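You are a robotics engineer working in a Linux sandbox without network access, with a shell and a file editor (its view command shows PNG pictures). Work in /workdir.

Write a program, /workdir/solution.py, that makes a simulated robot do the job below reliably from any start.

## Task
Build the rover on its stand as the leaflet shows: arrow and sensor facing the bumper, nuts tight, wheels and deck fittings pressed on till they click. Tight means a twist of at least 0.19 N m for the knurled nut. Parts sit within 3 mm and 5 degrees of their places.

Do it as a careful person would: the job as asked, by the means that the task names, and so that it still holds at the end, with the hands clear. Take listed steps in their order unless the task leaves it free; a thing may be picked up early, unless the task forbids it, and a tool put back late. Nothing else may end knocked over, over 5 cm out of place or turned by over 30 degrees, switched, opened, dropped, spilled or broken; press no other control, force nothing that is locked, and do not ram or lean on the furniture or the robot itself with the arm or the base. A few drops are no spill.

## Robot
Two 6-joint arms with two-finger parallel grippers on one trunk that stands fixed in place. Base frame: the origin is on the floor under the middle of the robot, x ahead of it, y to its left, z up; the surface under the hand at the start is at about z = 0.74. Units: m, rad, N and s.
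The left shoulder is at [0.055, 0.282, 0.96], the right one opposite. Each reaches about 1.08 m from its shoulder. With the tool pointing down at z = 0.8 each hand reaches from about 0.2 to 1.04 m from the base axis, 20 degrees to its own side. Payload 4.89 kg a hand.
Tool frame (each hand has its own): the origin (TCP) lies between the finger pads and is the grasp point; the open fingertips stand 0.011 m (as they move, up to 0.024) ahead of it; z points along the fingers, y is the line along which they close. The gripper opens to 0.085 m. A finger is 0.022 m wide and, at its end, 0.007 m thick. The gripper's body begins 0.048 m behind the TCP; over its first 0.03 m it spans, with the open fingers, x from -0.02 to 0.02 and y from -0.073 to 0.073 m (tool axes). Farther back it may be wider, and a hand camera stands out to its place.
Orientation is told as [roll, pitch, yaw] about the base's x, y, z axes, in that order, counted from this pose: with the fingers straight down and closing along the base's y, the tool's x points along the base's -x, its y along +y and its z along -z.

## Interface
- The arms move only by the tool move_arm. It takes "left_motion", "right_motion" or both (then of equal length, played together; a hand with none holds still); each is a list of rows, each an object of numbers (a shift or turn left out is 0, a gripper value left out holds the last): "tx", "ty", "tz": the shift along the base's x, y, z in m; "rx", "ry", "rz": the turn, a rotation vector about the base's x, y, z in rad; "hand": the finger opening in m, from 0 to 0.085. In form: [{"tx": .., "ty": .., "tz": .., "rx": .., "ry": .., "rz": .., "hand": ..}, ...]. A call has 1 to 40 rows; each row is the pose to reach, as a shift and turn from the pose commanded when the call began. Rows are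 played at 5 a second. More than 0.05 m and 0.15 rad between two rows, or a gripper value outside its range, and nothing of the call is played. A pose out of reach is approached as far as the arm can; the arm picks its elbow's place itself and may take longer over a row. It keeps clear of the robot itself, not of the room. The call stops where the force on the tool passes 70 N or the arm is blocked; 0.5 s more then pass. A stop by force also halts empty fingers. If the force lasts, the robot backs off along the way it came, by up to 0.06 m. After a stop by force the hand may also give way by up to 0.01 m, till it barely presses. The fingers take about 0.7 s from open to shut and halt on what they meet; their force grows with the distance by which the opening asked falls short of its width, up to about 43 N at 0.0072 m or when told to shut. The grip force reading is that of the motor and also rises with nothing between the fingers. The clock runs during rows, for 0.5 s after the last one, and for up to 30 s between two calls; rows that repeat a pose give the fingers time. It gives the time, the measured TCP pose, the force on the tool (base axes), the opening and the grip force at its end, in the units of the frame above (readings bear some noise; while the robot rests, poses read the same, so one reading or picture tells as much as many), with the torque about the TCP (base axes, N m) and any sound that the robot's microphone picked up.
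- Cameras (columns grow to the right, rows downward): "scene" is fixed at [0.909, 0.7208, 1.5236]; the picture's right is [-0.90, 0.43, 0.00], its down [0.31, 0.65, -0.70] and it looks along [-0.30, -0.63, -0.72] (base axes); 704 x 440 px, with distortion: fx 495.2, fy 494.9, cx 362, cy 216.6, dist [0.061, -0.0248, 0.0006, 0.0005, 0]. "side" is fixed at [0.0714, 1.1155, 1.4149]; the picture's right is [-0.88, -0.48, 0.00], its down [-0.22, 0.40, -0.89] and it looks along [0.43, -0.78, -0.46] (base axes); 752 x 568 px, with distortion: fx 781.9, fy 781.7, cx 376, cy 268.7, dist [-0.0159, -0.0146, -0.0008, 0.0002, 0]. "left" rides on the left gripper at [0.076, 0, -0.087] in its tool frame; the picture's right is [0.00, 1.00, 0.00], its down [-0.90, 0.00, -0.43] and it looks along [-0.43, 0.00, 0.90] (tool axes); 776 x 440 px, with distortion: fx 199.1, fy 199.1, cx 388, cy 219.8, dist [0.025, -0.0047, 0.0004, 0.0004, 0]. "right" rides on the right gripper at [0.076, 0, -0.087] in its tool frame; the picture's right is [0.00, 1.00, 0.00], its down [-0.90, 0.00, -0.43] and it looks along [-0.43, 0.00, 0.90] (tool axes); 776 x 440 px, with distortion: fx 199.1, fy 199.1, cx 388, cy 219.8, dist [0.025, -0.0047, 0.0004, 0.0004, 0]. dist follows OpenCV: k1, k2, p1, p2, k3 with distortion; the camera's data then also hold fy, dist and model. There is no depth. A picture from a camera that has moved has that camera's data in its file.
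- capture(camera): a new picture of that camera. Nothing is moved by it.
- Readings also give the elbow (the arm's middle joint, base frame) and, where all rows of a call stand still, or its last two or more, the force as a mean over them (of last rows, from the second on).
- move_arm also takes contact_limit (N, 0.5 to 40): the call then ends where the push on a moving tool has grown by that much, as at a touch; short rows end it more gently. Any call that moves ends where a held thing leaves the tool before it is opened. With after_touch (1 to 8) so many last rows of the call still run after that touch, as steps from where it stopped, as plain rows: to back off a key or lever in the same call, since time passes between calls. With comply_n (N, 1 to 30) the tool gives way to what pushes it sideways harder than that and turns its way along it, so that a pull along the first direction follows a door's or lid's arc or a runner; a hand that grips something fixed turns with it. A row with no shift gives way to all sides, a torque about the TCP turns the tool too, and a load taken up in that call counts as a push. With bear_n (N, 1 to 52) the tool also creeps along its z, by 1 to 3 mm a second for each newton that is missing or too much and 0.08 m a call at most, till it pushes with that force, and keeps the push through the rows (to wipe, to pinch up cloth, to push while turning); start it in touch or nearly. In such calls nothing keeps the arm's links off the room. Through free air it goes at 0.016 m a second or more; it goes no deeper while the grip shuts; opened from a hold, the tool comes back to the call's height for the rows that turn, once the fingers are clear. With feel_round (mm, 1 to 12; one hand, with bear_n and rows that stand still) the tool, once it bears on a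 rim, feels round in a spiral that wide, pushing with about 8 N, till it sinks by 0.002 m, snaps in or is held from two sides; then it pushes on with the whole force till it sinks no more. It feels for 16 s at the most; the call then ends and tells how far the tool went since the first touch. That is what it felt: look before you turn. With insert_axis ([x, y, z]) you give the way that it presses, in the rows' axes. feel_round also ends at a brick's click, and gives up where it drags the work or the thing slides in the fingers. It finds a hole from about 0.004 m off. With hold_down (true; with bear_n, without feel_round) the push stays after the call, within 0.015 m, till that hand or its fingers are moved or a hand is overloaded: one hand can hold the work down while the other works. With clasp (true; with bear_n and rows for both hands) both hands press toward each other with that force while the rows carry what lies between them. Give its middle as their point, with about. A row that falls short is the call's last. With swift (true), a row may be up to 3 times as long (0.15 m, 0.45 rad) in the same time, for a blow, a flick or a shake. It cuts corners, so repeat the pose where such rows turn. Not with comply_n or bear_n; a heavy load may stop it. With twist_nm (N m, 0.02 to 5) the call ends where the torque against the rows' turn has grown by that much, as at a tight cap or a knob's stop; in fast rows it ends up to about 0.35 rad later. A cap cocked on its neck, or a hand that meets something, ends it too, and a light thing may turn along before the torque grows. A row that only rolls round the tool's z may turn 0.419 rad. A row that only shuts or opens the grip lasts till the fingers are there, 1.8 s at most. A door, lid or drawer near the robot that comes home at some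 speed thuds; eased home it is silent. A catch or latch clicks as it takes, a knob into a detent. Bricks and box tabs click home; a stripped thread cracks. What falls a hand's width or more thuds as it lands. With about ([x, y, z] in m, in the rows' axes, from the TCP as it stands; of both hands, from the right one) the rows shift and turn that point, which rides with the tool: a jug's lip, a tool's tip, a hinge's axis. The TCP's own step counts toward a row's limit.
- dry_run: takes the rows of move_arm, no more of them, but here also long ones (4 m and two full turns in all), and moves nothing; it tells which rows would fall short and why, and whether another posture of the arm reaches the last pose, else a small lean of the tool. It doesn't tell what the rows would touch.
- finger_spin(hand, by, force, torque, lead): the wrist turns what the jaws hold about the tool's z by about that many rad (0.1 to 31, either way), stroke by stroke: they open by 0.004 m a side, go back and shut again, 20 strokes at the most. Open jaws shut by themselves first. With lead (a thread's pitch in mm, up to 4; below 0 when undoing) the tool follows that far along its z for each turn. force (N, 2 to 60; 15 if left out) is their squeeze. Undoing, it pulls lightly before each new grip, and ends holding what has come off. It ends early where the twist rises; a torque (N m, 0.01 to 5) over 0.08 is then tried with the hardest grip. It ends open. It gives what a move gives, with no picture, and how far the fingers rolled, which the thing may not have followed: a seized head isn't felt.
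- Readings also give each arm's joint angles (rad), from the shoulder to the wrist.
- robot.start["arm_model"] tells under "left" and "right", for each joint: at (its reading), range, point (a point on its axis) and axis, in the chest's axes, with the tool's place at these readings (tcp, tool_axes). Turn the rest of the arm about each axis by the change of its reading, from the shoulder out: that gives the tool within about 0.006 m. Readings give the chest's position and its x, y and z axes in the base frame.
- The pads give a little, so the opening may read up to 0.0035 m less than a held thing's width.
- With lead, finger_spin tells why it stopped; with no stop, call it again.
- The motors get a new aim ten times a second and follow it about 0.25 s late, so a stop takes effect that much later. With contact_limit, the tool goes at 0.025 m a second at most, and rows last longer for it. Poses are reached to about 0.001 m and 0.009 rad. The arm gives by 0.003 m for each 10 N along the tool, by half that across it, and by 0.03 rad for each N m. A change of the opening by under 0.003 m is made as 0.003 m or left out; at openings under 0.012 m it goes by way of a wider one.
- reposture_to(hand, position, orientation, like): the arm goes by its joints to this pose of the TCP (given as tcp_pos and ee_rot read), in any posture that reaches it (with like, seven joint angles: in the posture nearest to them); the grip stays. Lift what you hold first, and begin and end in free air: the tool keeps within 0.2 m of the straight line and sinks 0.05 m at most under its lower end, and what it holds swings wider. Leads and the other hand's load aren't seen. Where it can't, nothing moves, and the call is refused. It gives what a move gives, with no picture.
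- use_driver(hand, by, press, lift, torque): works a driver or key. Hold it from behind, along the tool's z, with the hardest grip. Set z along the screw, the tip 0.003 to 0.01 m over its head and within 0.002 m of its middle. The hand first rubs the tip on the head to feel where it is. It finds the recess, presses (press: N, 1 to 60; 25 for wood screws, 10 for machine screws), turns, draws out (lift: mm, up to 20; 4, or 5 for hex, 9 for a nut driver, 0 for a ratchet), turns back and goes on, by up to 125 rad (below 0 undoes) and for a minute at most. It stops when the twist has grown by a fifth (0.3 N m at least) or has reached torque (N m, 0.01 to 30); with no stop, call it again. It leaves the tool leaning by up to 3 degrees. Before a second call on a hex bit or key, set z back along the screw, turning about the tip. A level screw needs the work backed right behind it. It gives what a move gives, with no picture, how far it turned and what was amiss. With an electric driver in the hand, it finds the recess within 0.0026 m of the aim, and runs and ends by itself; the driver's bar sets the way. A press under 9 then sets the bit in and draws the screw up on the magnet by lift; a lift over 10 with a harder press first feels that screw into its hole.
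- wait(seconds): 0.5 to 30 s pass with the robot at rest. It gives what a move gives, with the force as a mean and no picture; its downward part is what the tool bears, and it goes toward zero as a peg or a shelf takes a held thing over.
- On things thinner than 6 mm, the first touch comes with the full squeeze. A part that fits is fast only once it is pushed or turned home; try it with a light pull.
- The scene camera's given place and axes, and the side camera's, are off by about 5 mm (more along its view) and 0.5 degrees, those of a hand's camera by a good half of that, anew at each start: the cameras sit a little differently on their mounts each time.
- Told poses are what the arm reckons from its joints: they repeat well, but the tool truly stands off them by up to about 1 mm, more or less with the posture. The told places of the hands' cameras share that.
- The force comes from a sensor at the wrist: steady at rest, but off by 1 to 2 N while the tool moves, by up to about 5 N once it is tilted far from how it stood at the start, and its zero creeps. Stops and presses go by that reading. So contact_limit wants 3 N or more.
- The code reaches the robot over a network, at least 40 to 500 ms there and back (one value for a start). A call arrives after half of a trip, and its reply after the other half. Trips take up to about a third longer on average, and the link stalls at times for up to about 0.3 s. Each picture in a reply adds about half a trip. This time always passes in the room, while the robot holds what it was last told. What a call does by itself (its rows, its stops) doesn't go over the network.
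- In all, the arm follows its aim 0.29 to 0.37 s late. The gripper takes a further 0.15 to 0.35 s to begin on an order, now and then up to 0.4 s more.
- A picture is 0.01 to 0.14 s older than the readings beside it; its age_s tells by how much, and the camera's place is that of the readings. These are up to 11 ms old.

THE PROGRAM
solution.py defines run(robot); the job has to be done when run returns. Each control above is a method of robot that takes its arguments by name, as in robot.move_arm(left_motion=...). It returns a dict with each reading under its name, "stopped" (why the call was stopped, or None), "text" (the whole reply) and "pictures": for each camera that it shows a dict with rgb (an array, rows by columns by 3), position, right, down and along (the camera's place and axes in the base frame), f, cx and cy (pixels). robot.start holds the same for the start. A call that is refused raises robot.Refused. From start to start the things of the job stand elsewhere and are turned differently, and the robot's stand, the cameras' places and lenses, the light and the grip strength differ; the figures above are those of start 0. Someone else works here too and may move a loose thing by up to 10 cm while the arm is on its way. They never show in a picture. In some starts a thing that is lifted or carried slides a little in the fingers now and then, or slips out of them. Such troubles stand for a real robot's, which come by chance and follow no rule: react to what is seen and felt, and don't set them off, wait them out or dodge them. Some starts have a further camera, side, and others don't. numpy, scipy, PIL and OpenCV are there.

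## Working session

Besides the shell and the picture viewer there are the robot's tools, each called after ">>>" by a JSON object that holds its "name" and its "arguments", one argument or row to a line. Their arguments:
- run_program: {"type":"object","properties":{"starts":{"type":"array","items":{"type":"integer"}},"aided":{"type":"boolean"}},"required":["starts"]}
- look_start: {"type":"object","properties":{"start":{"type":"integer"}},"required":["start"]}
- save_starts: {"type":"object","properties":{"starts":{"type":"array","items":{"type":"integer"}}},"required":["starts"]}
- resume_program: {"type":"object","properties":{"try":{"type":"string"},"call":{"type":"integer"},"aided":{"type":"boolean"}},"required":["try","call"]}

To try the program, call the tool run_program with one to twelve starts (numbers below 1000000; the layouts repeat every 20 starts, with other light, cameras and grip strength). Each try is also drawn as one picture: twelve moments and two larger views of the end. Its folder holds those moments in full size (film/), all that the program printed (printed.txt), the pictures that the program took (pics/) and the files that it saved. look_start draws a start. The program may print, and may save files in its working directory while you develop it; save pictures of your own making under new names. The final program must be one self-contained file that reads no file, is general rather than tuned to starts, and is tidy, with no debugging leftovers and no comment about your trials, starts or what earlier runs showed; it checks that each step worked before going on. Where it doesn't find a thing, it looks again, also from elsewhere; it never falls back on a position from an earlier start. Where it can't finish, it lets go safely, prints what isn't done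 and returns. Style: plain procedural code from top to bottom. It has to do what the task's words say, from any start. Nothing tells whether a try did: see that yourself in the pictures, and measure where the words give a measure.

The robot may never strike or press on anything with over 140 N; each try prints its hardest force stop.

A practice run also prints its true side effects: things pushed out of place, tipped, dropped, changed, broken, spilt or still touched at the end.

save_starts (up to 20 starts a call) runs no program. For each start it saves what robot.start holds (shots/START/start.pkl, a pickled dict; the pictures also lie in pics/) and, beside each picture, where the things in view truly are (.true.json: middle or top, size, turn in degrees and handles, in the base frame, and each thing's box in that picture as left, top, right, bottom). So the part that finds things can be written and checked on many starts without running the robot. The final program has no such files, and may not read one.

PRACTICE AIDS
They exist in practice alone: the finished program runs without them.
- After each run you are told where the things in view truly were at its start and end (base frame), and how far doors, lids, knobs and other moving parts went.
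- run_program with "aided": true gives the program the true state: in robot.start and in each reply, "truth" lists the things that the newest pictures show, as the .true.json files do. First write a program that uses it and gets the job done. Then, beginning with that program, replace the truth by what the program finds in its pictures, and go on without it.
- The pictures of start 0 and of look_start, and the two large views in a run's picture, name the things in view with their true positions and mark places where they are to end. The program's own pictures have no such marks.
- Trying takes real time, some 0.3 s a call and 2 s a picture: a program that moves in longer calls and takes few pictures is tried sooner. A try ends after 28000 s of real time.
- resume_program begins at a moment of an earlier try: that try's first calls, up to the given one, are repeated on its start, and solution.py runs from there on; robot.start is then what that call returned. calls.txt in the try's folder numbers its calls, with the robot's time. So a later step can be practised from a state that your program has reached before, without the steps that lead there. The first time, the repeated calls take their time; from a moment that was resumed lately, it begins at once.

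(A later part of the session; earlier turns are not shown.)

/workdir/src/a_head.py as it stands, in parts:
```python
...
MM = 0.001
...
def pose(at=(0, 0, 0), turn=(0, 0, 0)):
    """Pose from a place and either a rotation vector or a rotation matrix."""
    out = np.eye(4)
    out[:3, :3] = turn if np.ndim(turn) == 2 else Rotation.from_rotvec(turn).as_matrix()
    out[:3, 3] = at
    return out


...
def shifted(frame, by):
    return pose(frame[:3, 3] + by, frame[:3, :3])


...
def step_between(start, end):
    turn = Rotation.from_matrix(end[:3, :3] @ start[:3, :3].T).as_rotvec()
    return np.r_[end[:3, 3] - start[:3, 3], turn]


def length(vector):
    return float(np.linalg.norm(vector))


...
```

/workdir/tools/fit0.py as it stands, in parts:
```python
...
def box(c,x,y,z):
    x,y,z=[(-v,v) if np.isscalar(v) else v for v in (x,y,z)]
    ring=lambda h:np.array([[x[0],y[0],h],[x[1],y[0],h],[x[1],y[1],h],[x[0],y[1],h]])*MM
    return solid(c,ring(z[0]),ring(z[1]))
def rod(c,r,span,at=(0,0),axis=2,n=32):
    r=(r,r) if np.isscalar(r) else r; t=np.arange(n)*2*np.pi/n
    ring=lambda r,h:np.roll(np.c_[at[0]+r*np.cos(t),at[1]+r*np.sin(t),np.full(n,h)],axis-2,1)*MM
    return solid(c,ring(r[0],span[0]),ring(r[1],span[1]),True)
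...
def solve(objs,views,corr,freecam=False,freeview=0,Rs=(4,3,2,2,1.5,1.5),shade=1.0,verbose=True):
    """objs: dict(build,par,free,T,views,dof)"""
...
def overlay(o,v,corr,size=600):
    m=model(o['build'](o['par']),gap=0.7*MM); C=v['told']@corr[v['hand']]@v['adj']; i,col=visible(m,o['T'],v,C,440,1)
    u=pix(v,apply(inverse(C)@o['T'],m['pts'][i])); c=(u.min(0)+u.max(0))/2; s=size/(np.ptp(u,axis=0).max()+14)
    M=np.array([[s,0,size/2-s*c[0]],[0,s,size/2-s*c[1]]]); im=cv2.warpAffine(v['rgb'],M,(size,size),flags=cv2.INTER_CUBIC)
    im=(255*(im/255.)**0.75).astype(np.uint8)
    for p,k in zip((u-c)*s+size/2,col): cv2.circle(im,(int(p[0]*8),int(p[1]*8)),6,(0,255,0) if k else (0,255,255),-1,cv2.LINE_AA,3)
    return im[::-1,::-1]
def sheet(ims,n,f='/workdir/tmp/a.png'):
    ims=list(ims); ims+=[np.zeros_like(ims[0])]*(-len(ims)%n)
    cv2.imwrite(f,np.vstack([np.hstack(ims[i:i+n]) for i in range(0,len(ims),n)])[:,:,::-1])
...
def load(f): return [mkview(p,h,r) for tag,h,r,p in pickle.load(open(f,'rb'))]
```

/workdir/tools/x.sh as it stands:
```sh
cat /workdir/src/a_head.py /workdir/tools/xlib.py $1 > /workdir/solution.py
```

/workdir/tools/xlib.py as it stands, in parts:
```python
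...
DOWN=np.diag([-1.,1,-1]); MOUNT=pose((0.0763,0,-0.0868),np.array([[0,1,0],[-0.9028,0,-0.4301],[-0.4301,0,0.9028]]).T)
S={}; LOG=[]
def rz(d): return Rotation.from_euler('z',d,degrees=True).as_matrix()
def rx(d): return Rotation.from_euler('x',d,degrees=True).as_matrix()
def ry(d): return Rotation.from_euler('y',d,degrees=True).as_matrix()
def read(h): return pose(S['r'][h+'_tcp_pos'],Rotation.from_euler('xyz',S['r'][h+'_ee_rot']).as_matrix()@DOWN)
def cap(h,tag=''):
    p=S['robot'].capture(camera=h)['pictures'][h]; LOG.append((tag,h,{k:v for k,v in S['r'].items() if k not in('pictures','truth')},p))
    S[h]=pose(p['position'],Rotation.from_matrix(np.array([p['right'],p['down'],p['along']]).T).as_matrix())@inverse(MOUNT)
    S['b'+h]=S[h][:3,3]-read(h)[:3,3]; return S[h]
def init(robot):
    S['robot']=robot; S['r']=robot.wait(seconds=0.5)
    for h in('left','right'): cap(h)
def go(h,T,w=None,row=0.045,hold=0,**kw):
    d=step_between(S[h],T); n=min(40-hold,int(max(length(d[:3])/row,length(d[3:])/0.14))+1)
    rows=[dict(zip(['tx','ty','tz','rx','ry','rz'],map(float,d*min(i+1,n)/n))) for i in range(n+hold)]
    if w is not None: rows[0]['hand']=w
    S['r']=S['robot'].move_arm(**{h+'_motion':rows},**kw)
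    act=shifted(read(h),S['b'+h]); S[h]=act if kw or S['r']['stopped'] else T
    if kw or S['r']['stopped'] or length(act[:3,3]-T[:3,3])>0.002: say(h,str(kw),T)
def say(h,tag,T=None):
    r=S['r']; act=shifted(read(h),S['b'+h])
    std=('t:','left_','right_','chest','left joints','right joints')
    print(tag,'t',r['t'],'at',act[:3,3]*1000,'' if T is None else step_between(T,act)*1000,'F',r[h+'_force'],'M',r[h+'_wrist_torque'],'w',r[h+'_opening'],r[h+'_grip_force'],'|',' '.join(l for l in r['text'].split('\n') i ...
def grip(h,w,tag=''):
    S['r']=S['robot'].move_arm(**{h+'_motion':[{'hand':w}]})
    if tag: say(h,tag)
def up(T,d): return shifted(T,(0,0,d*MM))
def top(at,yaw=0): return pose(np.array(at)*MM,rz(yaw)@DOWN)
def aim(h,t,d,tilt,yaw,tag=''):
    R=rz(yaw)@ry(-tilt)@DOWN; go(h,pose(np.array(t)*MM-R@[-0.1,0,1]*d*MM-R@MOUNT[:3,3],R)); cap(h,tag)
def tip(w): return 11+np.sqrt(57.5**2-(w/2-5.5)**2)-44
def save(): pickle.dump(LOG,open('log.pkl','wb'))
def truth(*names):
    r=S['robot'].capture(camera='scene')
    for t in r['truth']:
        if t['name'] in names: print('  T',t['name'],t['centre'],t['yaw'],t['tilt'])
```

```bash
cd /workdir; tail -2 runs/006_start6/calls.txt; cat > tmp/x3.py <<'E'
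def run(robot):
    init(robot); h='right'; C=np.array([649.5,140,765]); CR=C+[0.8,-0.7,-1.2]
    go(h,up(S[h],80)); go('left',top((500,350,1000)))
    R=rx(27)@rz(90)@DOWN; c=np.array([621.2,-294.6,750])*MM
    G=pose(c-R[:,2]*21*MM,R)
    go(h,up(G,120),0.042); go(h,up(G,20)); cap(h); go(h,G); grip(h,0,'nut grip'); go(h,up(G,60)); cap(h,'nut')
    R=rx(-27)@rz(90)@DOWN; c=np.array([560,-350,746.3])*MM; P=pose(c-R[:,2]*21*MM,R)
    go(h,up(P,60)); cap(h,'nut'); go(h,up(P,10)); go(h,up(P,-2),row=0.001,contact_limit=4); grip(h,0.042); go(h,up(P,60)); truth('knurled nut')
    t=[t for t in robot.capture(camera='right')['truth'] if t['name']=='knurled nut' and t['centre'][1]<0][0]
    G=top(np.r_[np.array(t['centre'][:2])*1000+[0.2,-0.7],738.8+2.5+24],0)
    go(h,up(G,50)); go(h,G); grip(h,0,'nut grip'); go(h,up(G,120)); cap(h,'nut')
    P=top(CR+[78,0,35+2.5+24],0)
    go(h,up(P,60)); go(h,up(P,16)); cap(h,'nut'); go(h,up(P,0),row=0.001,contact_limit=4)
    for k in range(4):
        S['r']=robot.finger_spin(hand=h,by=31,force=15,torque=0.25,lead=1.0); say(h,'spin')
        if S['r']['stopped']: break
    cap(h); go(h,up(S[h],80)); go(h,top((500,-300,1000)))
    truth('knurled nut','gear motor','top deck')
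    h='left'
    G=top((588.4,387.9,776.9-8+tip(56)),96); go(h,up(G,120),0.075); go(h,up(G,20)); cap(h); go(h,G); grip(h,0,'wheel'); go(h,up(G,80)); cap(h,'wheel')
    P=top((595.8,140+53+7+9.5,778.3-8+tip(56)),90)
    go(h,shifted(P,(0,0.025,0.08))); go(h,shifted(P,(0,0.02,0))); cap(h,'wheel')
    for d in range(14,-6,-1):
        go(h,shifted(P,(0,d*MM,0))); say(h,f'press {d}')
        if abs(S['r'][h+'_force'][1])>35 or 'click' in S['r']['text']: break
    cap(h,'wheel'); truth('rover wheel','gear motor'); save()
E
sh tools/x.sh tmp/x3.py
```

```text
173 352.4 s capture
174 352.4 s capture
```

>>> {"name": "resume_program", "arguments": {
  "try": "006_start6",
  "call": 174,
  "aided": true
}}

```text
start 6: the program ran to its end; ended at 581 s after 68 calls; force stops 0; side effects: rover wheel0 is still touched; picture: runs/007_start6/film.png
truly, at the start (base frame, m): gear motor middle [0.6, 0.29, 0.762], turned -85.0 degrees; gear motor middle [0.685, 0.299, 0.762], turned -85.0 degrees; gear motor middle [0.62, -0.041, 0.762], turned -90.0 degrees; gear motor middle [0.705, -0.041, 0.762], turned -90.0 degrees; battery pack middle [0.572, 0.49, 0.761], turned 117.0 degrees; top deck middle [0.754, 0.355, 0.762], turned 6.0 degrees; rover wheel middle [0.589, 0.388, 0.777], turned -174.0 degrees; rover wheel middle [0.674, 0.397, 0.777], turned -174.0 degrees; rover wheel middle [0.619, -0.14, 0.777], turned 0.0 degrees; rover wheel middle [0.706, -0.14, 0.777], turned 180.0 degrees; knurled nut middle [0.698, -0.193, 0.756], turned 118.0 degrees; knurled nut middle [0.621, -0.294, 0.751], turned 48.0 degrees; controller board middle [0.756, 0.001, 0.763], turned 175.0 degrees; range sensor middle [0.786, -0.123, 0.787], turned -90.0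 degrees; stub antenna middle [0.788, -0.19, 0.794], turned -90.0 degrees; signal beacon middle [0.861, -0.286, 0.749], turned -17.0 degrees
truly, at the end (base frame, m): gear motor middle [0.596, 0.175, 0.779], turned -86.0 degrees; gear motor middle [0.702, 0.177, 0.779], turned -92.0 degrees; gear motor middle [0.597, 0.099, 0.779], turned -84.0 degrees; gear motor middle [0.703, 0.101, 0.779], turned -84.0 degrees; battery pack middle [0.649, 0.139, 0.778], turned 91.0 degrees; top deck middle [0.65, 0.138, 0.796], turned -89.0 degrees; rover wheel middle [0.596, 0.208, 0.779], turned -174.0 degrees; rover wheel middle [0.674, 0.397, 0.777], turned -174.0 degrees; rover wheel middle [0.619, -0.14, 0.777], turned 0.0 degrees; rover wheel middle [0.706, -0.14, 0.777], turned 180.0 degrees; knurled nut middle [0.571, 0.137, 0.808], turned -5.0 degrees; knurled nut middle [0.727, 0.139, 0.808], turned 41.0 degrees; controller board middle [0.756, 0.001, 0.763], turned 175.0 degrees; range sensor middle [0.785, -0.123, 0.787], turned -90.0 degrees; stub antenna middle [0.788, -0.19, 0.794], turned -90.0 degrees; signal beacon middle [0.861, -0.286, 0.749], turned -17.0 degrees
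90.33]  F [0.3, 0.6, -1.0] M [-0.05, 0.04, 0.01] w 0.0555 33.8 | 
press 9 t 569.4 at [595.86 218.98 790.43]  F [0.3, 0.9, -0.3] M [-0.06, 0.07, 0.02] w 0.0555 33.9 | 
press 8 t 570.2 at [595.56 218.08 790.43]  F [0.9, 3.0, -0.3] M [-0.04, 0.01, 0.03] w 0.0555 33.6 | 
press 7 t 571.0 at [596.06 217.38 790.63]  F [0.0, 0.6, -0.1] M [-0.03, -0.02, 0.02] w 0.0555 33.0 | 
press 6 t 571.9 at [595.36 215.58 790.63]  F [-0.2, 0.7, -0.5] M [-0.11, -0.02, 0.02] w 0.0555 33.0 | 
press 5 t 572.7 at [595.96 214.98 790.73]  F [-0.3, 0.9, -0.5] M [-0.1, -0.01, 0.02] w 0.0555 34.0 | 
press 4 t 573.6 at [596.16 213.78 790.73]  F [-0.4, 1.0, -0.3] M [-0.1, -0.02, 0.04] w 0.0555 33.3 | 
press 3 t 574.4 at [595.46 212.38 790.63]  F [0.3, 0.7, -0.6] M [-0.09, 0.02, 0.04] w 0.0555 33.4 | 
press 2 t 575.3 at [595.66 211.58 790.73]  F [0.1, 1.0, -0.5] M [-0.07, 0.03, 0.02] w 0.0555 33.0 | 
press 1 t 576.1 at [595.36 210.38 790.73]  F [-0.2, 0.7, -0.5] M [-0.05, -0.04, 0.05] w 0.0555 33.7 | 
press 0 t 577.0 at [595.36 210.38 790.63]  F [0.0, 0.8, -0.4] M [-0.06, -0.03, 0.04] w 0.0555 33.8 | 
press -1 t 577.8 at [595.76 210.08 790.73]  F [-0.2, 3.0, -0.3] M [-0.04, 0.0, 0.04] w 0.0555 33.1 | 
{} t 578.7 at [595.66 209.88 790.73] [-0.14  2.38  0.52 -2.   -2.    0.21] F [-0.1, 7.2, -0.3] M [-0.01, 0.01, 0.06] w 0.0555 33.6 | 
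press -2 t 578.7 at [595.66 209.88 790.73]  F [-0.1, 7.2, -0.3] M [-0.01, 0.01, 0.06] w 0.0555 33.6 | 
{} t 579.5 at [595.86 209.48 791.03] [0.06 2.98 0.82 0.   0.   0.2 ] F [-0.9, 10.2, -0.1] M [0.02, 0.02, 0.02] w 0.0555 33.8 | 
press -3 t 579.5 at [595.86 209.48 791.03]  F [-0.9, 10.2, -0.1] M [0.02, 0.02, 0.02] w 0.0555 33.8 | 
{} t 580.4 at [595.56 208.68 791.03] [-0.24  3.18  0.82  2.    0.    1.2 ] F [-1.1, 11.6, -0.1] M [0.01, -0.01, 0.08] w 0.0555 33.7 | 
press -4 t 580.4 at [595.56 208.68 791.03]  F [-1.1, 11.6, -0.1] M [0.01, -0.01, 0.08] w 0.0555 33.7 | 
{} t 581.2 at [595.46 207.68 791.03] [-0.34  3.18  0.82  0.    0.    1.2 ] F [-1.2, 11.2, 0.2] M [0.01, 0.04, 0.08] w 0.0555 33.2 | 
press -5 t 581.2 at [595.46 207.68 791.03]  F [-1.2, 11.2, 0.2] M [0.01, 0.04, 0.08] w 0.0555 33.2 | 
  T gear motor [0.596, 0.175, 0.779] -87.0 90
  T gear motor [0.702, 0.177, 0.779] -91.0 90
  T gear motor [0.596, 0.099, 0.779] -84.0 90
  T gear motor [0.703, 0.101, 0.779] -84.0 90
  T rover wheel [0.596, 0.208, 0.779] -174.0 90
  T rover wheel [0.674, 0.397, 0.777] -174.0 90
  T rover wheel [0.619, -0.14, 0.777] 0.0 90
  T rover wheel [0.706, -0.14, 0.777] 180.0 90
```

```bash
cd /workdir; head -24 runs/007_start6/printed.txt | cut -c1-210 | sed 's/stopped in row.*//'; tail -2 runs/007_start6/calls.txt; python3 -c "
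import pickle,numpy as np,cv2
L=pickle.load(open('runs/006_start6/log.pkl','rb'))+pickle.load(open('runs/007_start6/log.pkl','rb'))
print([(i,l[0],l[1]) for i,l in enumerate(L) if l[0]])
def crop(i,y,x=388,s=4,r=55): return cv2.resize((255*(L[i][3]['rgb'][y-r:y+r,x-r:x+r]/255.)**0.7).astype(np.uint8)[::-1,::-1,::-1],None,fx=s,fy=s,interpolation=cv2.INTER_CUBIC)
w=[i for i,l in enumerate(L) if l[0]=='wheel']
ims=[crop(7,110),crop(6,250),crop(w[1],250,s=2,r=110),crop(w[2],250,s=2,r=110)]
cv2.imwrite('tmp/a.png',np.hstack(ims))
"
```

```text
nut grip t 366.1 at [ 621.37 -303.84  768.73]  F [1.1, -0.5, 0.5] M [0.02, 0.17, 0.13] w 0.0231 33.2 | 
{'contact_limit': 4} t 373.8 at [ 558.96 -340.52  764.8 ] [-1.04 -0.06  1.79 -3.76  0.   -1.8 ] F [-0.5, -0.4, 1.8] M [-0.03, -0.01, -0.03] w 0.0231 34.2 | 
  T knurled nut [0.571, 0.14, 0.808] -5.0 0
  T knurled nut [0.559, -0.349, 0.747] 67.0 0
{} t 379.4 at [ 559.86 -349.52  813.3 ] [ 0.66  0.18 -2.    0.01  4.   -5.  ] F [0.2, -0.4, 0.0] M [0.07, 0.02, 0.03] w 0.0423 0.1 | 
nut grip t 382.4 at [ 559.76 -349.62  763.5 ]  F [0.4, -0.3, 0.0] M [0.07, 0.09, 0.02] w 0.0228 34.0 | 
{'contact_limit': 4} t 390.8 at [728.19 139.47 830.57] [-0.11  0.17  5.27  0.    0.   -4.  ] F [0.7, 0.4, 0.6] M [0.08, 0.16, 0.02] w 0.0228 33.4 | 
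spin t 452.8 at [727.59 138.57 827.37]  F [0.7, -0.3, -0.3] M [0.06, 0.11, 0.0] w 0.0351 0.1 | fingers rolled: 17.802 strokes: 7
spin t 513.5 at [728.09 138.47 825.57]  F [0.4, -0.3, -0.5] M [0.05, 0.07, 0.03] w 0.0351 0.1 | fingers rolled: 15.708 strokes: 6
spin t 548.9 at [727.29 138.77 824.47]  F [0.0, -0.5, -0.5] M [0.06, 0.01, 0.02] w 0.0351 0.1 | fingers rolled: 4.677 strokes: 4 stopped: the twist at the wrist rose to the torque asked for
  T gear motor [0.597, 0.178, 0.779] -91.0 90
  T gear motor [0.703, 0.178, 0.779] -91.0 90
  T gear motor [0.596, 0.101, 0.779] -89.0 90
  T gear motor [0.703, 0.102, 0.779] -89.0 90
  T top deck [0.65, 0.139, 0.796] -90.0 0
  T knurled nut [0.571, 0.14, 0.808] -6.0 0
  T knurled nut [0.727, 0.139, 0.808] 40.0 0
wheel t 560.3 at [589.26 388.13 789.11]  F [-0.1, 0.2, -0.9] M [-0.01, 0.0, 0.03] w 0.0555 33.3 | 
press 14 t 565.0 at [595.96 224.18 789.73]  F [-0.2, 0.5, -0.9] M [-0.06, -0.01, 0.0] w 0.0555 33.4 | 
press 13 t 566.0 at [595.26 222.78 789.83]  F [0.2, 0.5, -1.0] M [-0.06, 0.03, 0.03] w 0.0555 33.3 | 
press 12 t 566.8 at [595.86 222.08 790.83]  F [0.1, 0.3, -0.9] M [-0.04, 0.01, 0.02] w 0.0555 34.0 | 
press 11 t 567.7 at [596.16 220.78 790.23]  F [0.2, 0.2, -1.0] M [-0.04, 0.03, 0.03] w 0.0555 33.8 | 
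press 10 t 568.5 at [595.46 219.68 790.33]  F [0.3, 0.6, -1.0] M [-0.05, 0.04, 0.01] w 0.0555 33.8 | 
press 9 t 569.4 at [595.86 218.98 790.43]  F [0.3, 0.9, -0.3] M [-0.06, 0.07, 0.02] w 0.0555 33.9 | 
241 581.2 s capture
242 581.3 s capture
[(3, 'nut', 'right'), (4, 'nut', 'right'), (5, 'nut', 'left'), (6, 'nut', 'right'), (7, 'nut', 'left'), (8, 'nut', 'right'), (9, 'nut', 'left'), (10, 'nut', 'left'), (11, 'nut', 'right'), (15, 'nut', 'right'), (16, 'nut', 'right'), (17, 'nut', 'right'), (18, 'nut', 'right'), (21, 'wheel', 'left'), (22, 'wheel', 'left'), (23, 'wheel', 'left')]
```

View /workdir/tmp/a.png

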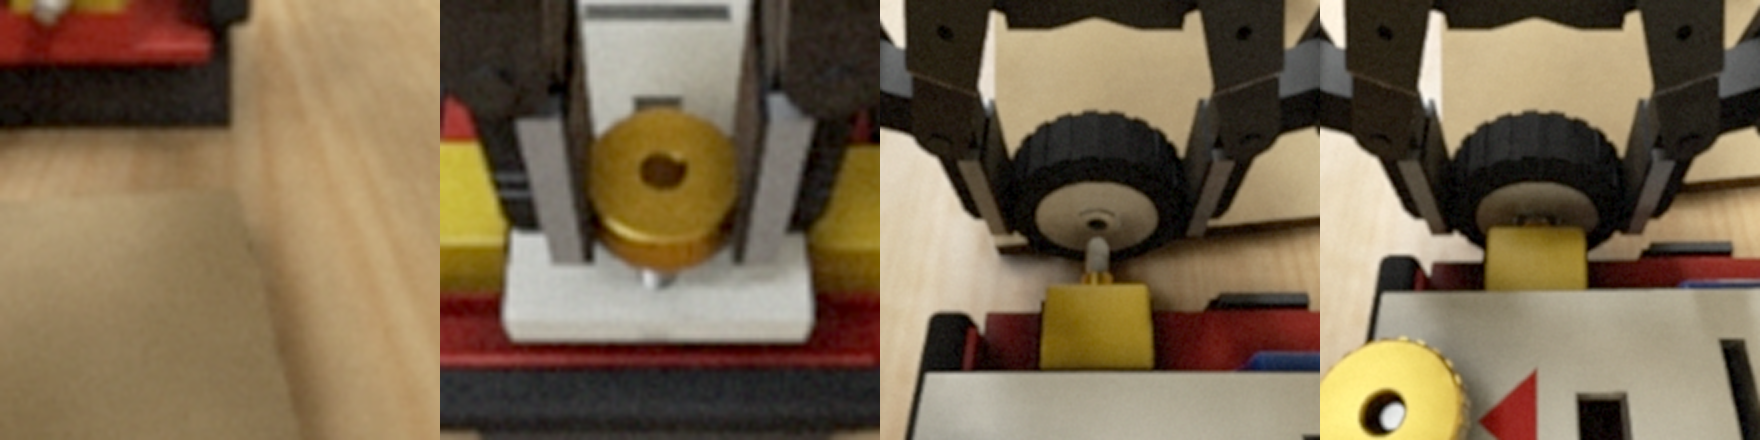

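```bash
cd /workdir; cat > tmp/x4.py <<'E'
def run(robot):
    init(robot); h='left'
    aim('right',(650,70,780),190,35,90,'watch')
    P=S[h]
    for d in range(1,13):
        go(h,shifted(P,(0,-d*MM,0))); cap('right','watch')
        if abs(S['r'][h+'_force'][1])>35 or 'click' in S['r']['text']: break
        if length(read(h)[:3,3]+S['bleft']-S[h][:3,3])<0.002: say(h,'p')
    say(h,'end'); cap(h,'wheel'); truth('rover wheel','gear motor','top deck'); grip(h,0.075,'open'); go(h,up(S[h],60)); cap('right','watch'); cap(h,'wheel'); save()
E
sh tools/x.sh tmp/x4.py
```

```text
(no output)
```

>>> {"name": "resume_program", "arguments": {
  "try": "007_start6",
  "call": 242,
  "aided": true
}}

```text
start 6: the program ran to its end; ended at 601 s after 35 calls; force stops 0; side effects: none; picture: runs/008_start6/film.png
truly, at the start (base frame, m): gear motor middle [0.6, 0.29, 0.762], turned -85.0 degrees; gear motor middle [0.685, 0.299, 0.762], turned -85.0 degrees; gear motor middle [0.62, -0.041, 0.762], turned -90.0 degrees; gear motor middle [0.705, -0.041, 0.762], turned -90.0 degrees; battery pack middle [0.572, 0.49, 0.761], turned 117.0 degrees; top deck middle [0.754, 0.355, 0.762], turned 6.0 degrees; rover wheel middle [0.589, 0.388, 0.777], turned -174.0 degrees; rover wheel middle [0.674, 0.397, 0.777], turned -174.0 degrees; rover wheel middle [0.619, -0.14, 0.777], turned 0.0 degrees; rover wheel middle [0.706, -0.14, 0.777], turned 180.0 degrees; knurled nut middle [0.698, -0.193, 0.756], turned 118.0 degrees; knurled nut middle [0.621, -0.294, 0.751], turned 48.0 degrees; controller board middle [0.756, 0.001, 0.763], turned 175.0 degrees; range sensor middle [0.786, -0.123, 0.787], turned -90.0 degrees; stub antenna middle [0.788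, -0.19, 0.794], turned -90.0 degrees; signal beacon middle [0.861, -0.286, 0.749], turned -17.0 degrees
truly, at the end (base frame, m): gear motor middle [0.596, 0.164, 0.779], turned 98.0 degrees; gear motor middle [0.702, 0.172, 0.779], turned -88.0 degrees; gear motor middle [0.601, 0.089, 0.779], turned -84.0 degrees; gear motor middle [0.708, 0.096, 0.779], turned -84.0 degrees; battery pack middle [0.652, 0.131, 0.778], turned 94.0 degrees; top deck middle [0.652, 0.13, 0.796], turned -86.0 degrees; rover wheel middle [0.595, 0.198, 0.779], turned 154.0 degrees; rover wheel middle [0.674, 0.397, 0.777], turned -174.0 degrees; rover wheel middle [0.619, -0.14, 0.777], turned 0.0 degrees; rover wheel middle [0.706, -0.14, 0.777], turned 180.0 degrees; knurled nut middle [0.574, 0.124, 0.808], turned -2.0 degrees; knurled nut middle [0.73, 0.136, 0.808], turned 44.0 degrees; controller board middle [0.756, 0.001, 0.763], turned 175.0 degrees; range sensor middle [0.785, -0.123, 0.787], turned -90.0 degrees; stub antenna middle [0.788, -0.19, 0.794], turned -90.0 degrees; signal beacon middle [0.861, -0.286, 0.749], turned -17.0 degrees
p t 586.8 at [595.26 207.54 790.92]  F [-1.5, 10.8, 0.2] M [0.01, 0.03, 0.13] w 0.0555 33.5 | 
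p t 587.7 at [595.36 207.34 790.92]  F [-2.9, 13.0, 0.4] M [0.0, 0.05, 0.11] w 0.0555 33.6 | 
p t 588.7 at [595.36 206.24 790.82]  F [-2.9, 13.9, 2.1] M [0.04, 0.04, 0.11] w 0.0555 33.0 | 
p t 589.6 at [595.06 204.64 790.92]  F [-2.7, 12.9, 0.7] M [0.01, 0.04, 0.13] w 0.0555 33.4 | 
p t 590.6 at [594.96 203.94 790.92]  F [-4.3, 12.8, 0.9] M [0.06, 0.03, 0.13] w 0.0555 33.1 | 
p t 591.5 at [594.96 203.54 790.72]  F [-4.9, 14.8, 2.8] M [0.02, 0.06, 0.12] w 0.0555 33.3 | 
p t 592.5 at [594.96 201.14 790.82]  F [-2.8, 12.7, 0.7] M [0.04, 0.1, 0.12] w 0.0555 32.7 | 
p t 593.4 at [594.96 201.14 790.82]  F [-2.7, 12.6, 0.5] M [0.04, 0.11, 0.12] w 0.0555 34.0 | 
p t 594.3 at [594.96 199.94 790.82]  F [-3.8, 12.3, 0.8] M [0.09, 0.05, 0.13] w 0.0555 33.5 | 
p t 595.3 at [594.76 199.04 790.72]  F [-4.5, 13.8, 2.9] M [0.03, 0.06, 0.15] w 0.0555 33.6 | 
p t 596.2 at [594.76 197.64 791.02]  F [-3.4, 11.9, 1.1] M [0.04, 0.09, 0.13] w 0.0555 33.5 | 
p t 597.2 at [594.56 196.34 790.92]  F [-3.7, 12.4, 0.9] M [0.05, 0.05, 0.14] w 0.0555 33.3 | 
end t 597.2 at [594.56 196.34 790.92]  F [-3.7, 12.4, 0.9] M [0.05, 0.05, 0.14] w 0.0555 33.3 | 
  T gear motor [0.596, 0.164, 0.779] -50.0 90
  T gear motor [0.702, 0.172, 0.779] -88.0 90
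  T gear motor [0.601, 0.089, 0.779] -82.0 90
  T gear motor [0.708, 0.096, 0.779] -81.0 90
  T top deck [0.652, 0.13, 0.796] -86.0 0
  T rover wheel [0.595, 0.197, 0.779] -174.0 90
  T rover wheel [0.674, 0.397, 0.777] -174.0 90
  T rover wheel [0.619, -0.14, 0.777] 0.0 90
  T rover wheel [0.706, -0.14, 0.777] 180.0 90
open t 599.8 at [594.32 197.72 791.29]  F [-0.2, 0.4, -0.4] M [-0.04, -0.04, 0.03] w 0.0756 0.0 | 
{} t 600.9 at [595.02 192.32 850.19] [ 0.5  -4.1  -0.9  -9.55 -3.23 -7.39] F [0.0, 0.3, -1.1] M [-0.03, 0.0, -0.01] w 0.0756 0.0 |
```

```bash
cd /workdir; grep -n "" runs/007_start6/calls.txt | awk '$2>547 && $2<559' | cut -d: -f2; cat > tmp/m6.py <<'E'
exec(open('/workdir/tools/fit0.py').read())
V=load('runs/004_start6/log.pkl'); corr,_=pickle.load(open('tmp/c3.pkl','rb'))
rz=lambda d:Rotation.from_euler('z',d,degrees=True).as_matrix()
def board(p):
    z=p['z']
    return [box('black',p['a'],p['b'],(z-p['h'],z-1.6)),box('green',p['a'],p['b'],(z-1.6,z)),box('steel',(p['u0'],p['u1']),(p['v0'],p['v1']),(z,z+p['uh'])),box('black',(p['c0'],p['c1']),(p['d0'],p['d1']),(z,z+p['ch'])),
       rod('steel',p['kr'],(z,z+p['kh']),(p['k0'],p['ky'])),rod('steel',p['kr'],(z,z+p['kh']),(p['k1'],p['ky']))]
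pb=dict(a=18,b=24.5,z=11.6,h=11.6,u0=-6.5,u1=6.5,v0=11,v1=25.5,uh=6,c0=-6,c1=6,d0=-9,d1=3,ch=1.5,kr=3,kh=5,k0=10,k1=3,ky=-17)
# usb is at +y of the part; in this start it points to base +x
def beacon(p): return [rod('black',p['rp'],(-p['p'],0)),rod('black',p['rb'],(0,p['z0'])),rod('orange',p['r'],(p['z0'],p['z1'])),rod('orange',(p['r'],p['r2']),(p['z1'],p['z2'])),rod('orange',(p['r2'],p['r3']),(p['z2'],p['z3']))]
pe=dict(rp=4.5,p=7,rb=9.5,z0=5,r=9,z1=21,r2=7.5,z2=25.5,r3=3.5,z3=28)
b=dict(build=board,par=pb,free=[],T=pose((.7555,.0,.757),rz(-95)),views=[45,46,47,48,49,54,55,56,57])
a=np.radians(-17+90)
E_=[]
for yaw in (163,):
    d=np.array([np.cos(np.radians(yaw)),np.sin(np.radians(yaw)),0])
    e=dict(build=beacon,par=pe,free=[],T=pose(np.array([.861,-.2866,.748])-d*.0105,np.c_[Z,np.cross(d,Z),d]),views=[58,59,60,61],dmax=0.3)
solve([b,e],V,corr,Rs=(8,6,4,3,3),shade=0.3)
b['free']=[k for k in pb if k!='z']; e['free']=list(pe)
solve([b,e],V,corr,Rs=(4,3,3,2,2),shade=0.3)
sheet([overlay(o,V[i],corr,360) for o,i in ((b,54),(b,55),(b,57),(e,58),(e,59))],5)
pickle.dump((b['T'],e['T']),open('tmp/c6.pkl','wb')); print(b['T'],e['T'])
E
python3 tmp/m6.py
```

```text
206 548.9 s finger_spin
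207 548.9 s capture
208 550.0 s move_arm
209 553.1 s move_arm
210 553.2 s capture
211 556.3 s move_arm
212 557.5 s move_arm
213 557.6 s capture
214 558.5 s move_arm
n 2891 w 0.26 rms 0.52 
board [755.98   0.24 757.23] [  3.64  -1.11 -95.09] {}
beacon [ 869.87 -289.57  741.74] [ 42.23 -67.81 -62.41] {}
n 2678 w 0.27 rms 0.321 
board [755.83   0.23 757.7 ] [  4.22  -1.18 -94.97] {'a': 18.2, 'b': 24.1, 'h': 13.7, 'u0': -5.6, 'u1': 6.4, 'v0': 11.5, 'v1': 24.6, 'uh': 5.9, 'c0': -5.9, 'c1': 6.7, 'd0': -9.1, 'd1': 3.5, 'ch': -0.1, 'kr': 3.2, 'kh': 4.6, 'k0': 9.0, 'k1': 3.0, 'ky': -16.3}
beacon [ 869.31 -290.01  739.6 ] [ 43.43 -63.89 -68.04] {'rp': 6.3, 'p': 6.7, 'rb': 10.3, 'z0': 5.4, 'r': 10.1, 'z1': 22.2, 'r2': 7.9, 'z2': 23.7, 'r3': 3.8, 'z3': 27.4}
[[-0.09  0.99 -0.07  0.76]
 [-1.   -0.08  0.03  0.  ]
 [ 0.02  0.07  1.    0.76]
 [ 0.    0.    0.    1.  ]] [[ 0.16  0.44 -0.88  0.87]
 [-0.41  0.84  0.35 -0.29]
 [ 0.9   0.3   0.32  0.74]
 [ 0.    0.    0.    1.  ]]
```

View /workdir/tmp/a.png

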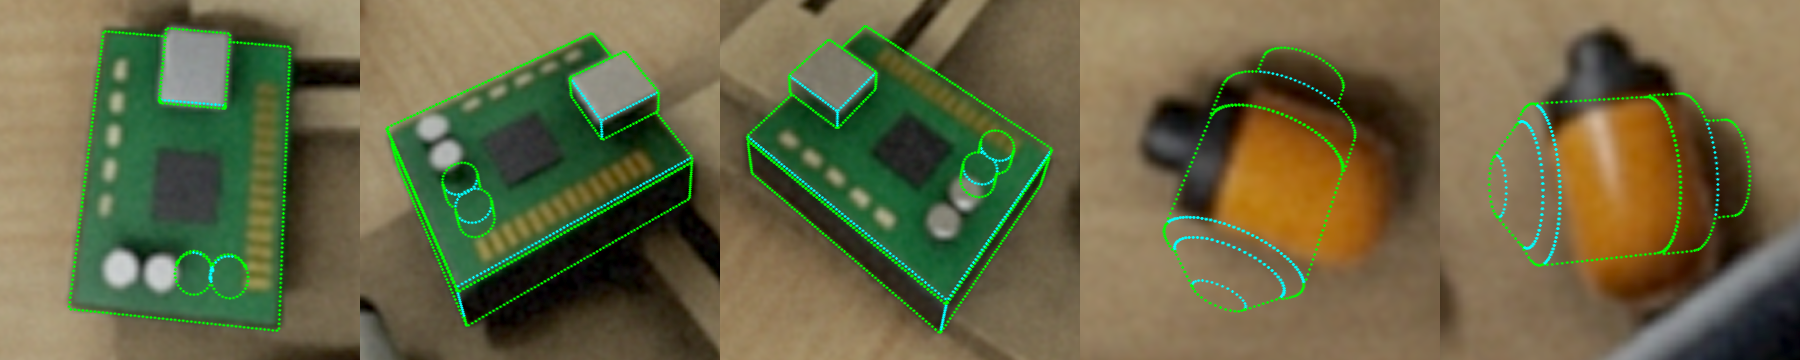

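```bash
cd /workdir; sed -i 's/k0=10,k1=3/k0=-10,k1=-3/; s/for yaw in (163,)/for yaw in (-107,)/' tmp/m6.py; python3 tmp/m6.py | tail -11; cat > tmp/x5.py <<'E'
def both(TL,TR,row=0.045,dry=False,**kw):
    D={h:step_between(S[h],T) for h,T in(('left',TL),('right',TR))}
    n=max(int(max(length(d[:3])/row,length(d[3:])/0.14))+1 for d in D.values())
    m={h+'_motion':[dict(zip(['tx','ty','tz','rx','ry','rz'],map(float,d*(i+1)/n))) for i in range(n)] for h,d in D.items()}
    if dry: r=S['robot'].dry_run(**m); print(r); return
    S['r']=S['robot'].move_arm(**m,**kw); S['left'],S['right']=TL,TR
def run(robot):
    init(robot); C=np.array([649.5,139.3,765]); off=np.array([0.8,-0.7,-1.2])
    go('right',up(S['right'],80)); go('right',top((500,-300,1000)))
    for k,x in enumerate((-53.5,53.5)):
        P={}
        for h,s,c,y in (('left',1,((588.4,387.9,776.9),(673.9,397,776.9))[k],6),('right',-1,((619.4,-140.3,775.7),(706,-140.5,775.6))[k],0)):
            G=top(np.array(c)+[0,0,-8+tip(56)],y-90*s); go(h,up(G,120),0.075); go(h,up(G,20)); cap(h); go(h,G); grip(h,0); go(h,up(G,80)); cap(h,'wheel')
            P[h]=top(C+(off if s<0 else 0)+[x,s*69.5,13.3-8+tip(56)],-90*s)
            go(h,shifted(P[h],(0,s*0.025,0.08))); go(h,shifted(P[h],(0,s*0.02,0))); cap(h,'wheel')
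            go(h,shifted(P[h],(0,s*0.003,0)),row=0.002); say(h,'on',S[h])
        for d in range(1,-9,-1):
            both(shifted(P['left'],(0,d*MM,0)),shifted(P['right'],(0,-d*MM,0))); r=S['r']
            print(d,[(np.array(r[h+'_tcp_pos'])*1000,r[h+'_force']) for h in P],[l for l in r['text'].split('\n') if not l.startswith(('t:','left','right','chest'))])
            if abs(r['left_force'][1])>38: break
        truth('rover wheel','top deck'); cap('left','wheel')
        both(shifted(P['left'],(0,0.004,0)),shifted(P['right'],(0,-0.004,0))); say('left','pull'); say('right','pull')
        both(shifted(P['left'],(0,0.0,0)),shifted(P['right'],(0,-0.0,0)))
        for h,s in (('left',1),('right',-1)): grip(h,0.07)
        both(shifted(P['left'],(0,0.0,0.1)),shifted(P['right'],(0,-0.0,0.1)))
        both(shifted(P['left'],(0,0.1,0.12)),shifted(P['right'],(0,-0.1,0.12)))
    save()
E
sh tools/x.sh tmp/x5.py
```

```text
beacon [ 864.45 -277.54  747.86] [-98.8  -73.85 170.82] {}
n 2612 w 0.42 rms 0.281 
board [755.86   0.25 757.63] [  4.22  -1.15 -94.97] {'a': 18.1, 'b': 24.1, 'h': 13.6, 'u0': -5.6, 'u1': 6.4, 'v0': 11.5, 'v1': 24.6, 'uh': 6.0, 'c0': -5.9, 'c1': 6.7, 'd0': -9.1, 'd1': 3.5, 'ch': -0.0, 'kr': 2.7, 'kh': 4.9, 'k0': -9.7, 'k1': -2.5, 'ky': -16.8}
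beacon [ 864.51 -277.4   747.78] [-93.91 -75.98 165.77] {'rp': 4.6, 'p': 6.9, 'rb': 9.2, 'z0': 5.4, 'r': 9.1, 'z1': 22.5, 'r2': 7.2, 'z2': 25.3, 'r3': 2.7, 'z3': 29.0}
[[-0.09  0.99 -0.07  0.76]
 [-1.   -0.08  0.03  0.  ]
 [ 0.02  0.07  1.    0.76]
 [ 0.    0.    0.    1.  ]] [[-0.23 -0.92 -0.31  0.86]
 [ 0.06  0.3  -0.95 -0.28]
 [ 0.97 -0.24 -0.02  0.75]
 [ 0.    0.    0.    1.  ]]
```

>>> {"name": "resume_program", "arguments": {
  "try": "007_start6",
  "call": 207,
  "aided": true
}}

```text
start 6: the program ran to its end; ended at 638 s after 85 calls; force stops 0; side effects: none; picture: runs/009_start6/film.png
truly, at the start (base frame, m): gear motor middle [0.6, 0.29, 0.762], turned -85.0 degrees; gear motor middle [0.685, 0.299, 0.762], turned -85.0 degrees; gear motor middle [0.62, -0.041, 0.762], turned -90.0 degrees; gear motor middle [0.705, -0.041, 0.762], turned -90.0 degrees; battery pack middle [0.572, 0.49, 0.761], turned 117.0 degrees; top deck middle [0.754, 0.355, 0.762], turned 6.0 degrees; rover wheel middle [0.589, 0.388, 0.777], turned -174.0 degrees; rover wheel middle [0.674, 0.397, 0.777], turned -174.0 degrees; rover wheel middle [0.619, -0.14, 0.777], turned 0.0 degrees; rover wheel middle [0.706, -0.14, 0.777], turned 180.0 degrees; knurled nut middle [0.698, -0.193, 0.756], turned 118.0 degrees; knurled nut middle [0.621, -0.294, 0.751], turned 48.0 degrees; controller board middle [0.756, 0.001, 0.763], turned 175.0 degrees; range sensor middle [0.786, -0.123, 0.787], turned -90.0 degrees; stub antenna middle [0.788, -0.19, 0.794], turned -90.0 degrees; signal beacon middle [0.861, -0.286, 0.749], turned -17.0 degrees
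truly, at the end (base frame, m): gear motor middle [0.598, 0.175, 0.779], turned 95.0 degrees; gear motor middle [0.704, 0.175, 0.779], turned 95.0 degrees; gear motor middle [0.597, 0.1, 0.779], turned 85.0 degrees; gear motor middle [0.703, 0.1, 0.779], turned 85.0 degrees; battery pack middle [0.65, 0.138, 0.778], turned 90.0 degrees; top deck middle [0.651, 0.137, 0.796], turned -90.0 degrees; rover wheel middle [0.598, 0.207, 0.779], turned 180.0 degrees; rover wheel middle [0.704, 0.207, 0.779], turned 180.0 degrees; rover wheel middle [0.597, 0.068, 0.779], turned 0.0 degrees; rover wheel middle [0.704, 0.068, 0.779], turned -180.0 degrees; knurled nut middle [0.572, 0.138, 0.808], turned -6.0 degrees; knurled nut middle [0.728, 0.138, 0.808], turned 40.0 degrees; controller board middle [0.756, 0.001, 0.763], turned 175.0 degrees; range sensor middle [0.785, -0.123, 0.787], turned -90.0 degrees; stub antenna middle [0.788, -0.19, 0.794], turned -90.0 degrees; signal beacon middle [0.861, -0.286, 0.749], turned -17.0 degrees
 [0.65, 0.139, 0.796] -90.0 0
  T rover wheel [0.597, 0.209, 0.779] -162.0 89
  T rover wheel [0.674, 0.397, 0.777] -174.0 90
  T rover wheel [0.597, 0.07, 0.779] -10.0 90
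  T rover wheel [0.706, -0.14, 0.777] 180.0 90
pull t 591.1 at [595.94 207.27 790.97]  F [-1.0, 10.0, 3.9] M [0.1, 0.05, 0.12] w 0.0555 33.7 | 
pull t 591.1 at [596.94  66.74 789.52]  F [2.1, 4.6, -1.9] M [0.11, -0.01, 0.03] w 0.0555 33.1 | 
{} t 598.0 at [674.24 389.07 908.17] [  0.34  -7.93  -0.64 -20.88  -2.2    0.08] F [-0.7, 0.5, -1.0] M [-0.06, -0.11, 0.03] w 0.0756 0.2 | 
{} t 599.2 at [673.54 388.37 808.27] [ -0.36  -8.63  -0.54 -18.58  -4.97   0.11] F [0.0, 0.5, -0.6] M [-0.06, 0.01, 0.04] w 0.0756 0.1 | 
on t 610.2 at [702.46 211.05 790.1 ] [-0.54 -0.75 -0.11 -1.    2.    3.8 ] F [-2.2, 0.2, -0.8] M [-0.06, -0.01, 0.02] w 0.0555 33.8 | 
on t 622.0 at [704.31  65.45 789.46] [ 0.51 -0.65  0.44 -2.   -0.    3.2 ] F [0.4, -2.4, 1.7] M [0.15, 0.04, 0.02] w 0.0561 34.2 | 
1 [(array([703. , 210.9, 790.4]), [-3.2, 3.9, -0.1]), (array([704.3,  68.4, 790.8]), [0.2, -2.7, 1.8])] []
0 [(array([703. , 209.9, 790.4]), [-1.9, 4.6, -0.5]), (array([704.3,  68.7, 790.8]), [0.5, -4.2, 2.0])] []
-1 [(array([703.1, 209.8, 790.4]), [-3.4, 5.6, -0.3]), (array([704.2,  68.7, 790.9]), [0.7, -6.7, 2.0])] []
-2 [(array([703.1, 209.7, 790.5]), [-2.4, 9.1, -0.3]), (array([704.5,  68.9, 790.9]), [-0.8, -10.6, 2.5])] []
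-3 [(array([703.1, 209.6, 790.6]), [-3.5, 11.7, 0.1]), (array([704.1,  69.1, 791.2]), [-0.6, -13.3, 2.7])] []
-4 [(array([703.2, 209.5, 790.6]), [-4.5, 14.2, 0.4]), (array([704.1,  69.1, 791.2]), [-0.5, -13.3, 2.6])] []
-5 [(array([703.2, 209.5, 790.7]), [-3.2, 17.3, 0.5]), (array([704.4,  69.2, 791.2]), [-2.1, -16.7, 3.5])] []
-6 [(array([703.3, 209.5, 790.7]), [-4.3, 19.8, 0.8]), (array([704.4,  69.3, 791.2]), [-2.0, -19.2, 3.9])] []
-7 [(array([703.3, 209.3, 790.9]), [-2.1, 21.0, 0.4]), (array([704.4,  70.2, 791.5]), [-1.6, -19.3, 4.3])] ['heard: snap']
-8 [(array([702.9, 208.3, 790.8]), [-3.8, 21.7, 2.4]), (array([704.4,  70.2, 791.5]), [-1.4, -21.9, 4.3])] ['heard: snap']
  T top deck [0.65, 0.138, 0.796] -89.0 0
  T rover wheel [0.597, 0.208, 0.779] -180.0 90
  T rover wheel [0.703, 0.208, 0.78] -168.0 89
  T rover wheel [0.597, 0.068, 0.779] 1.0 90
  T rover wheel [0.704, 0.07, 0.779] -171.0 90
pull t 631.6 at [703.16 207.47 790.09]  F [-3.5, 6.3, 1.0] M [0.06, 0.04, 0.02] w 0.0555 34.1 | 
pull t 631.6 at [703.51  66.35 789.66]  F [1.7, 2.9, 1.0] M [0.14, 0.06, -0.05] w 0.0561 33.6 |
```

```bash
cd /workdir; head -17 runs/009_start6/printed.txt | cut -c1-200; tail -1 runs/009_start6/calls.txt; cat > tmp/x6.py <<'E'
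def press(h,P,tag,lo=12,mx=36):
    for d in range(lo,-14,-1):
        go(h,up(P,d)) ; r=S['r']; z=(read(h)[2,3]+S['b'+h][2]-P[2,3])*1000
        snd=[l for l in r['text'].split('\n') if l.startswith('heard')]
        OUT.append(f"{d}:{z:.1f}/{r[h+'_force'][2]}{snd or ''}")
        if r[h+'_force'][2]>mx or snd: break
    print(tag,' '.join(OUT),r[h+'_force'],r[h+'_wrist_torque'],[k for k in r if not k.startswith(('left','right'))]); OUT.clear()
    go(h,up(P,0.5))
OUT=[]
def run(robot):
    global say
    say0=say; say=lambda h,tag,T=None: None if tag=='{}' else say0(h,tag,T)
    init(robot); h='right'; D=np.array([650.3,137.5,800])+[0.8,-0.7,-1.2]
    go('left',pose((0.66,0.30,0.93),rz(-90)@ry(-70)@DOWN)); cap('left')
    def do(part,grasp,seat,w0,tag):
        G=part@grasp; go(h,up(G,130),w0); go(h,up(G,25)); cap(h); go(h,G); grip(h,0,tag); go(h,up(G,20),row=0.005); say(h,'lifted'); go(h,up(G,150)); cap(h,tag)
        P=seat@grasp; go(h,up(P,70)); cap(h,tag); cap('left',tag); go(h,up(P,14)); cap(h,tag); cap('left',tag)
        press(h,P,tag); cap(h,tag); grip(h,w0); go(h,P@pose((0,0,-0.03))); go(h,up(S[h],90))
    TB,TE=pickle.load(open('/workdir/tmp/c6.pkl','rb'))
    do(TB,top((0,0,1.5+tip(48))),pose((D+[2,0,0])*MM),0.062,'board')
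    do(pose((.7882,-.1237,.7572)),top((0,0,41+tip(45))),pose((D+[-40,0,0])*MM),0.062,'sensor')
    do(pose((.7882,-.1907,.7576)),top((0,0,50+24),0),pose((D+[44,17,0])*MM),0.025,'antenna')
    truth('controller board','range sensor','stub antenna','top deck')
    save()
E
sh tools/x.sh tmp/x6.py
```

```text
on t 567.6 at [596.18 211.93 790.11] [ 0.18  0.13 -0.1  -6.99  4.01 -3.22] F [0.4, 0.3, -0.9] M [-0.05, 0.04, 0.01] w 0.0555 34.0 | 
on t 581.6 at [596.44  65.34 789.22] [-0.36 -0.76  0.21  0.    2.   -1.8 ] F [0.0, -0.8, -1.0] M [0.11, -0.03, 0.01] w 0.0555 33.4 | 
1 [(array([597.3, 210.7, 790.8]), [-0.3, 3.9, -0.9]), (array([596.3,  68.3, 790.9]), [0.2, -1.2, -0.5])] []
0 [(array([597. , 210.5, 790.9]), [-0.3, 7.1, -0.6]), (array([596. ,  69.4, 791. ]), [0.7, -1.1, -0.7])] []
-1 [(array([597.2, 210.4, 790.9]), [-1.3, 9.7, -0.1]), (array([595.9,  69.6, 791.1]), [0.7, -3.5, -0.5])] []
-2 [(array([597.2, 210.4, 791. ]), [-1.0, 9.9, -0.4]), (array([596.3,  69.7, 791.1]), [-1.0, -5.4, -0.1])] []
-3 [(array([597.1, 210.2, 791.1]), [-0.3, 13.4, -0.3]), (array([596.5,  69.7, 791.1]), [-0.9, -8.3, 0.5])] []
-4 [(array([597.3, 210.1, 791.1]), [-0.9, 16.2, 0.1]), (array([596.5,  69.8, 791.2]), [-0.8, -11.0, 0.9])] []
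-5 [(array([597.4, 210. , 791.2]), [-2.1, 19.0, 0.5]), (array([596.5,  69.9, 791.2]), [-0.6, -13.4, 1.0])] []
-6 [(array([596.9, 209.2, 791.7]), [-1.5, 19.9, 0.9]), (array([596.9,  69.9, 790.9]), [-1.5, -17.2, 1.8])] ['heard: snap']
-7 [(array([596.9, 209.2, 791.6]), [-1.4, 23.4, 2.6]), (array([596.9,  70.8, 791.1]), [-2.6, -18.0, 3.0])] ['heard: snap']
-8 [(array([597. , 209.1, 791.7]), [-2.6, 25.8, 2.9]), (array([597. ,  70.9, 791.2]), [-1.9, -20.7, 2.4])] []
  T top deck [0.65, 0.139, 0.796] -90.0 0
  T rover wheel [0.597, 0.209, 0.779] -162.0 89
  T rover wheel [0.674, 0.397, 0.777] -174.0 90
  T rover wheel [0.597, 0.07, 0.779] -10.0 90
  T rover wheel [0.706, -0.14, 0.777] 180.0 90
292 637.8 s move_arm
```

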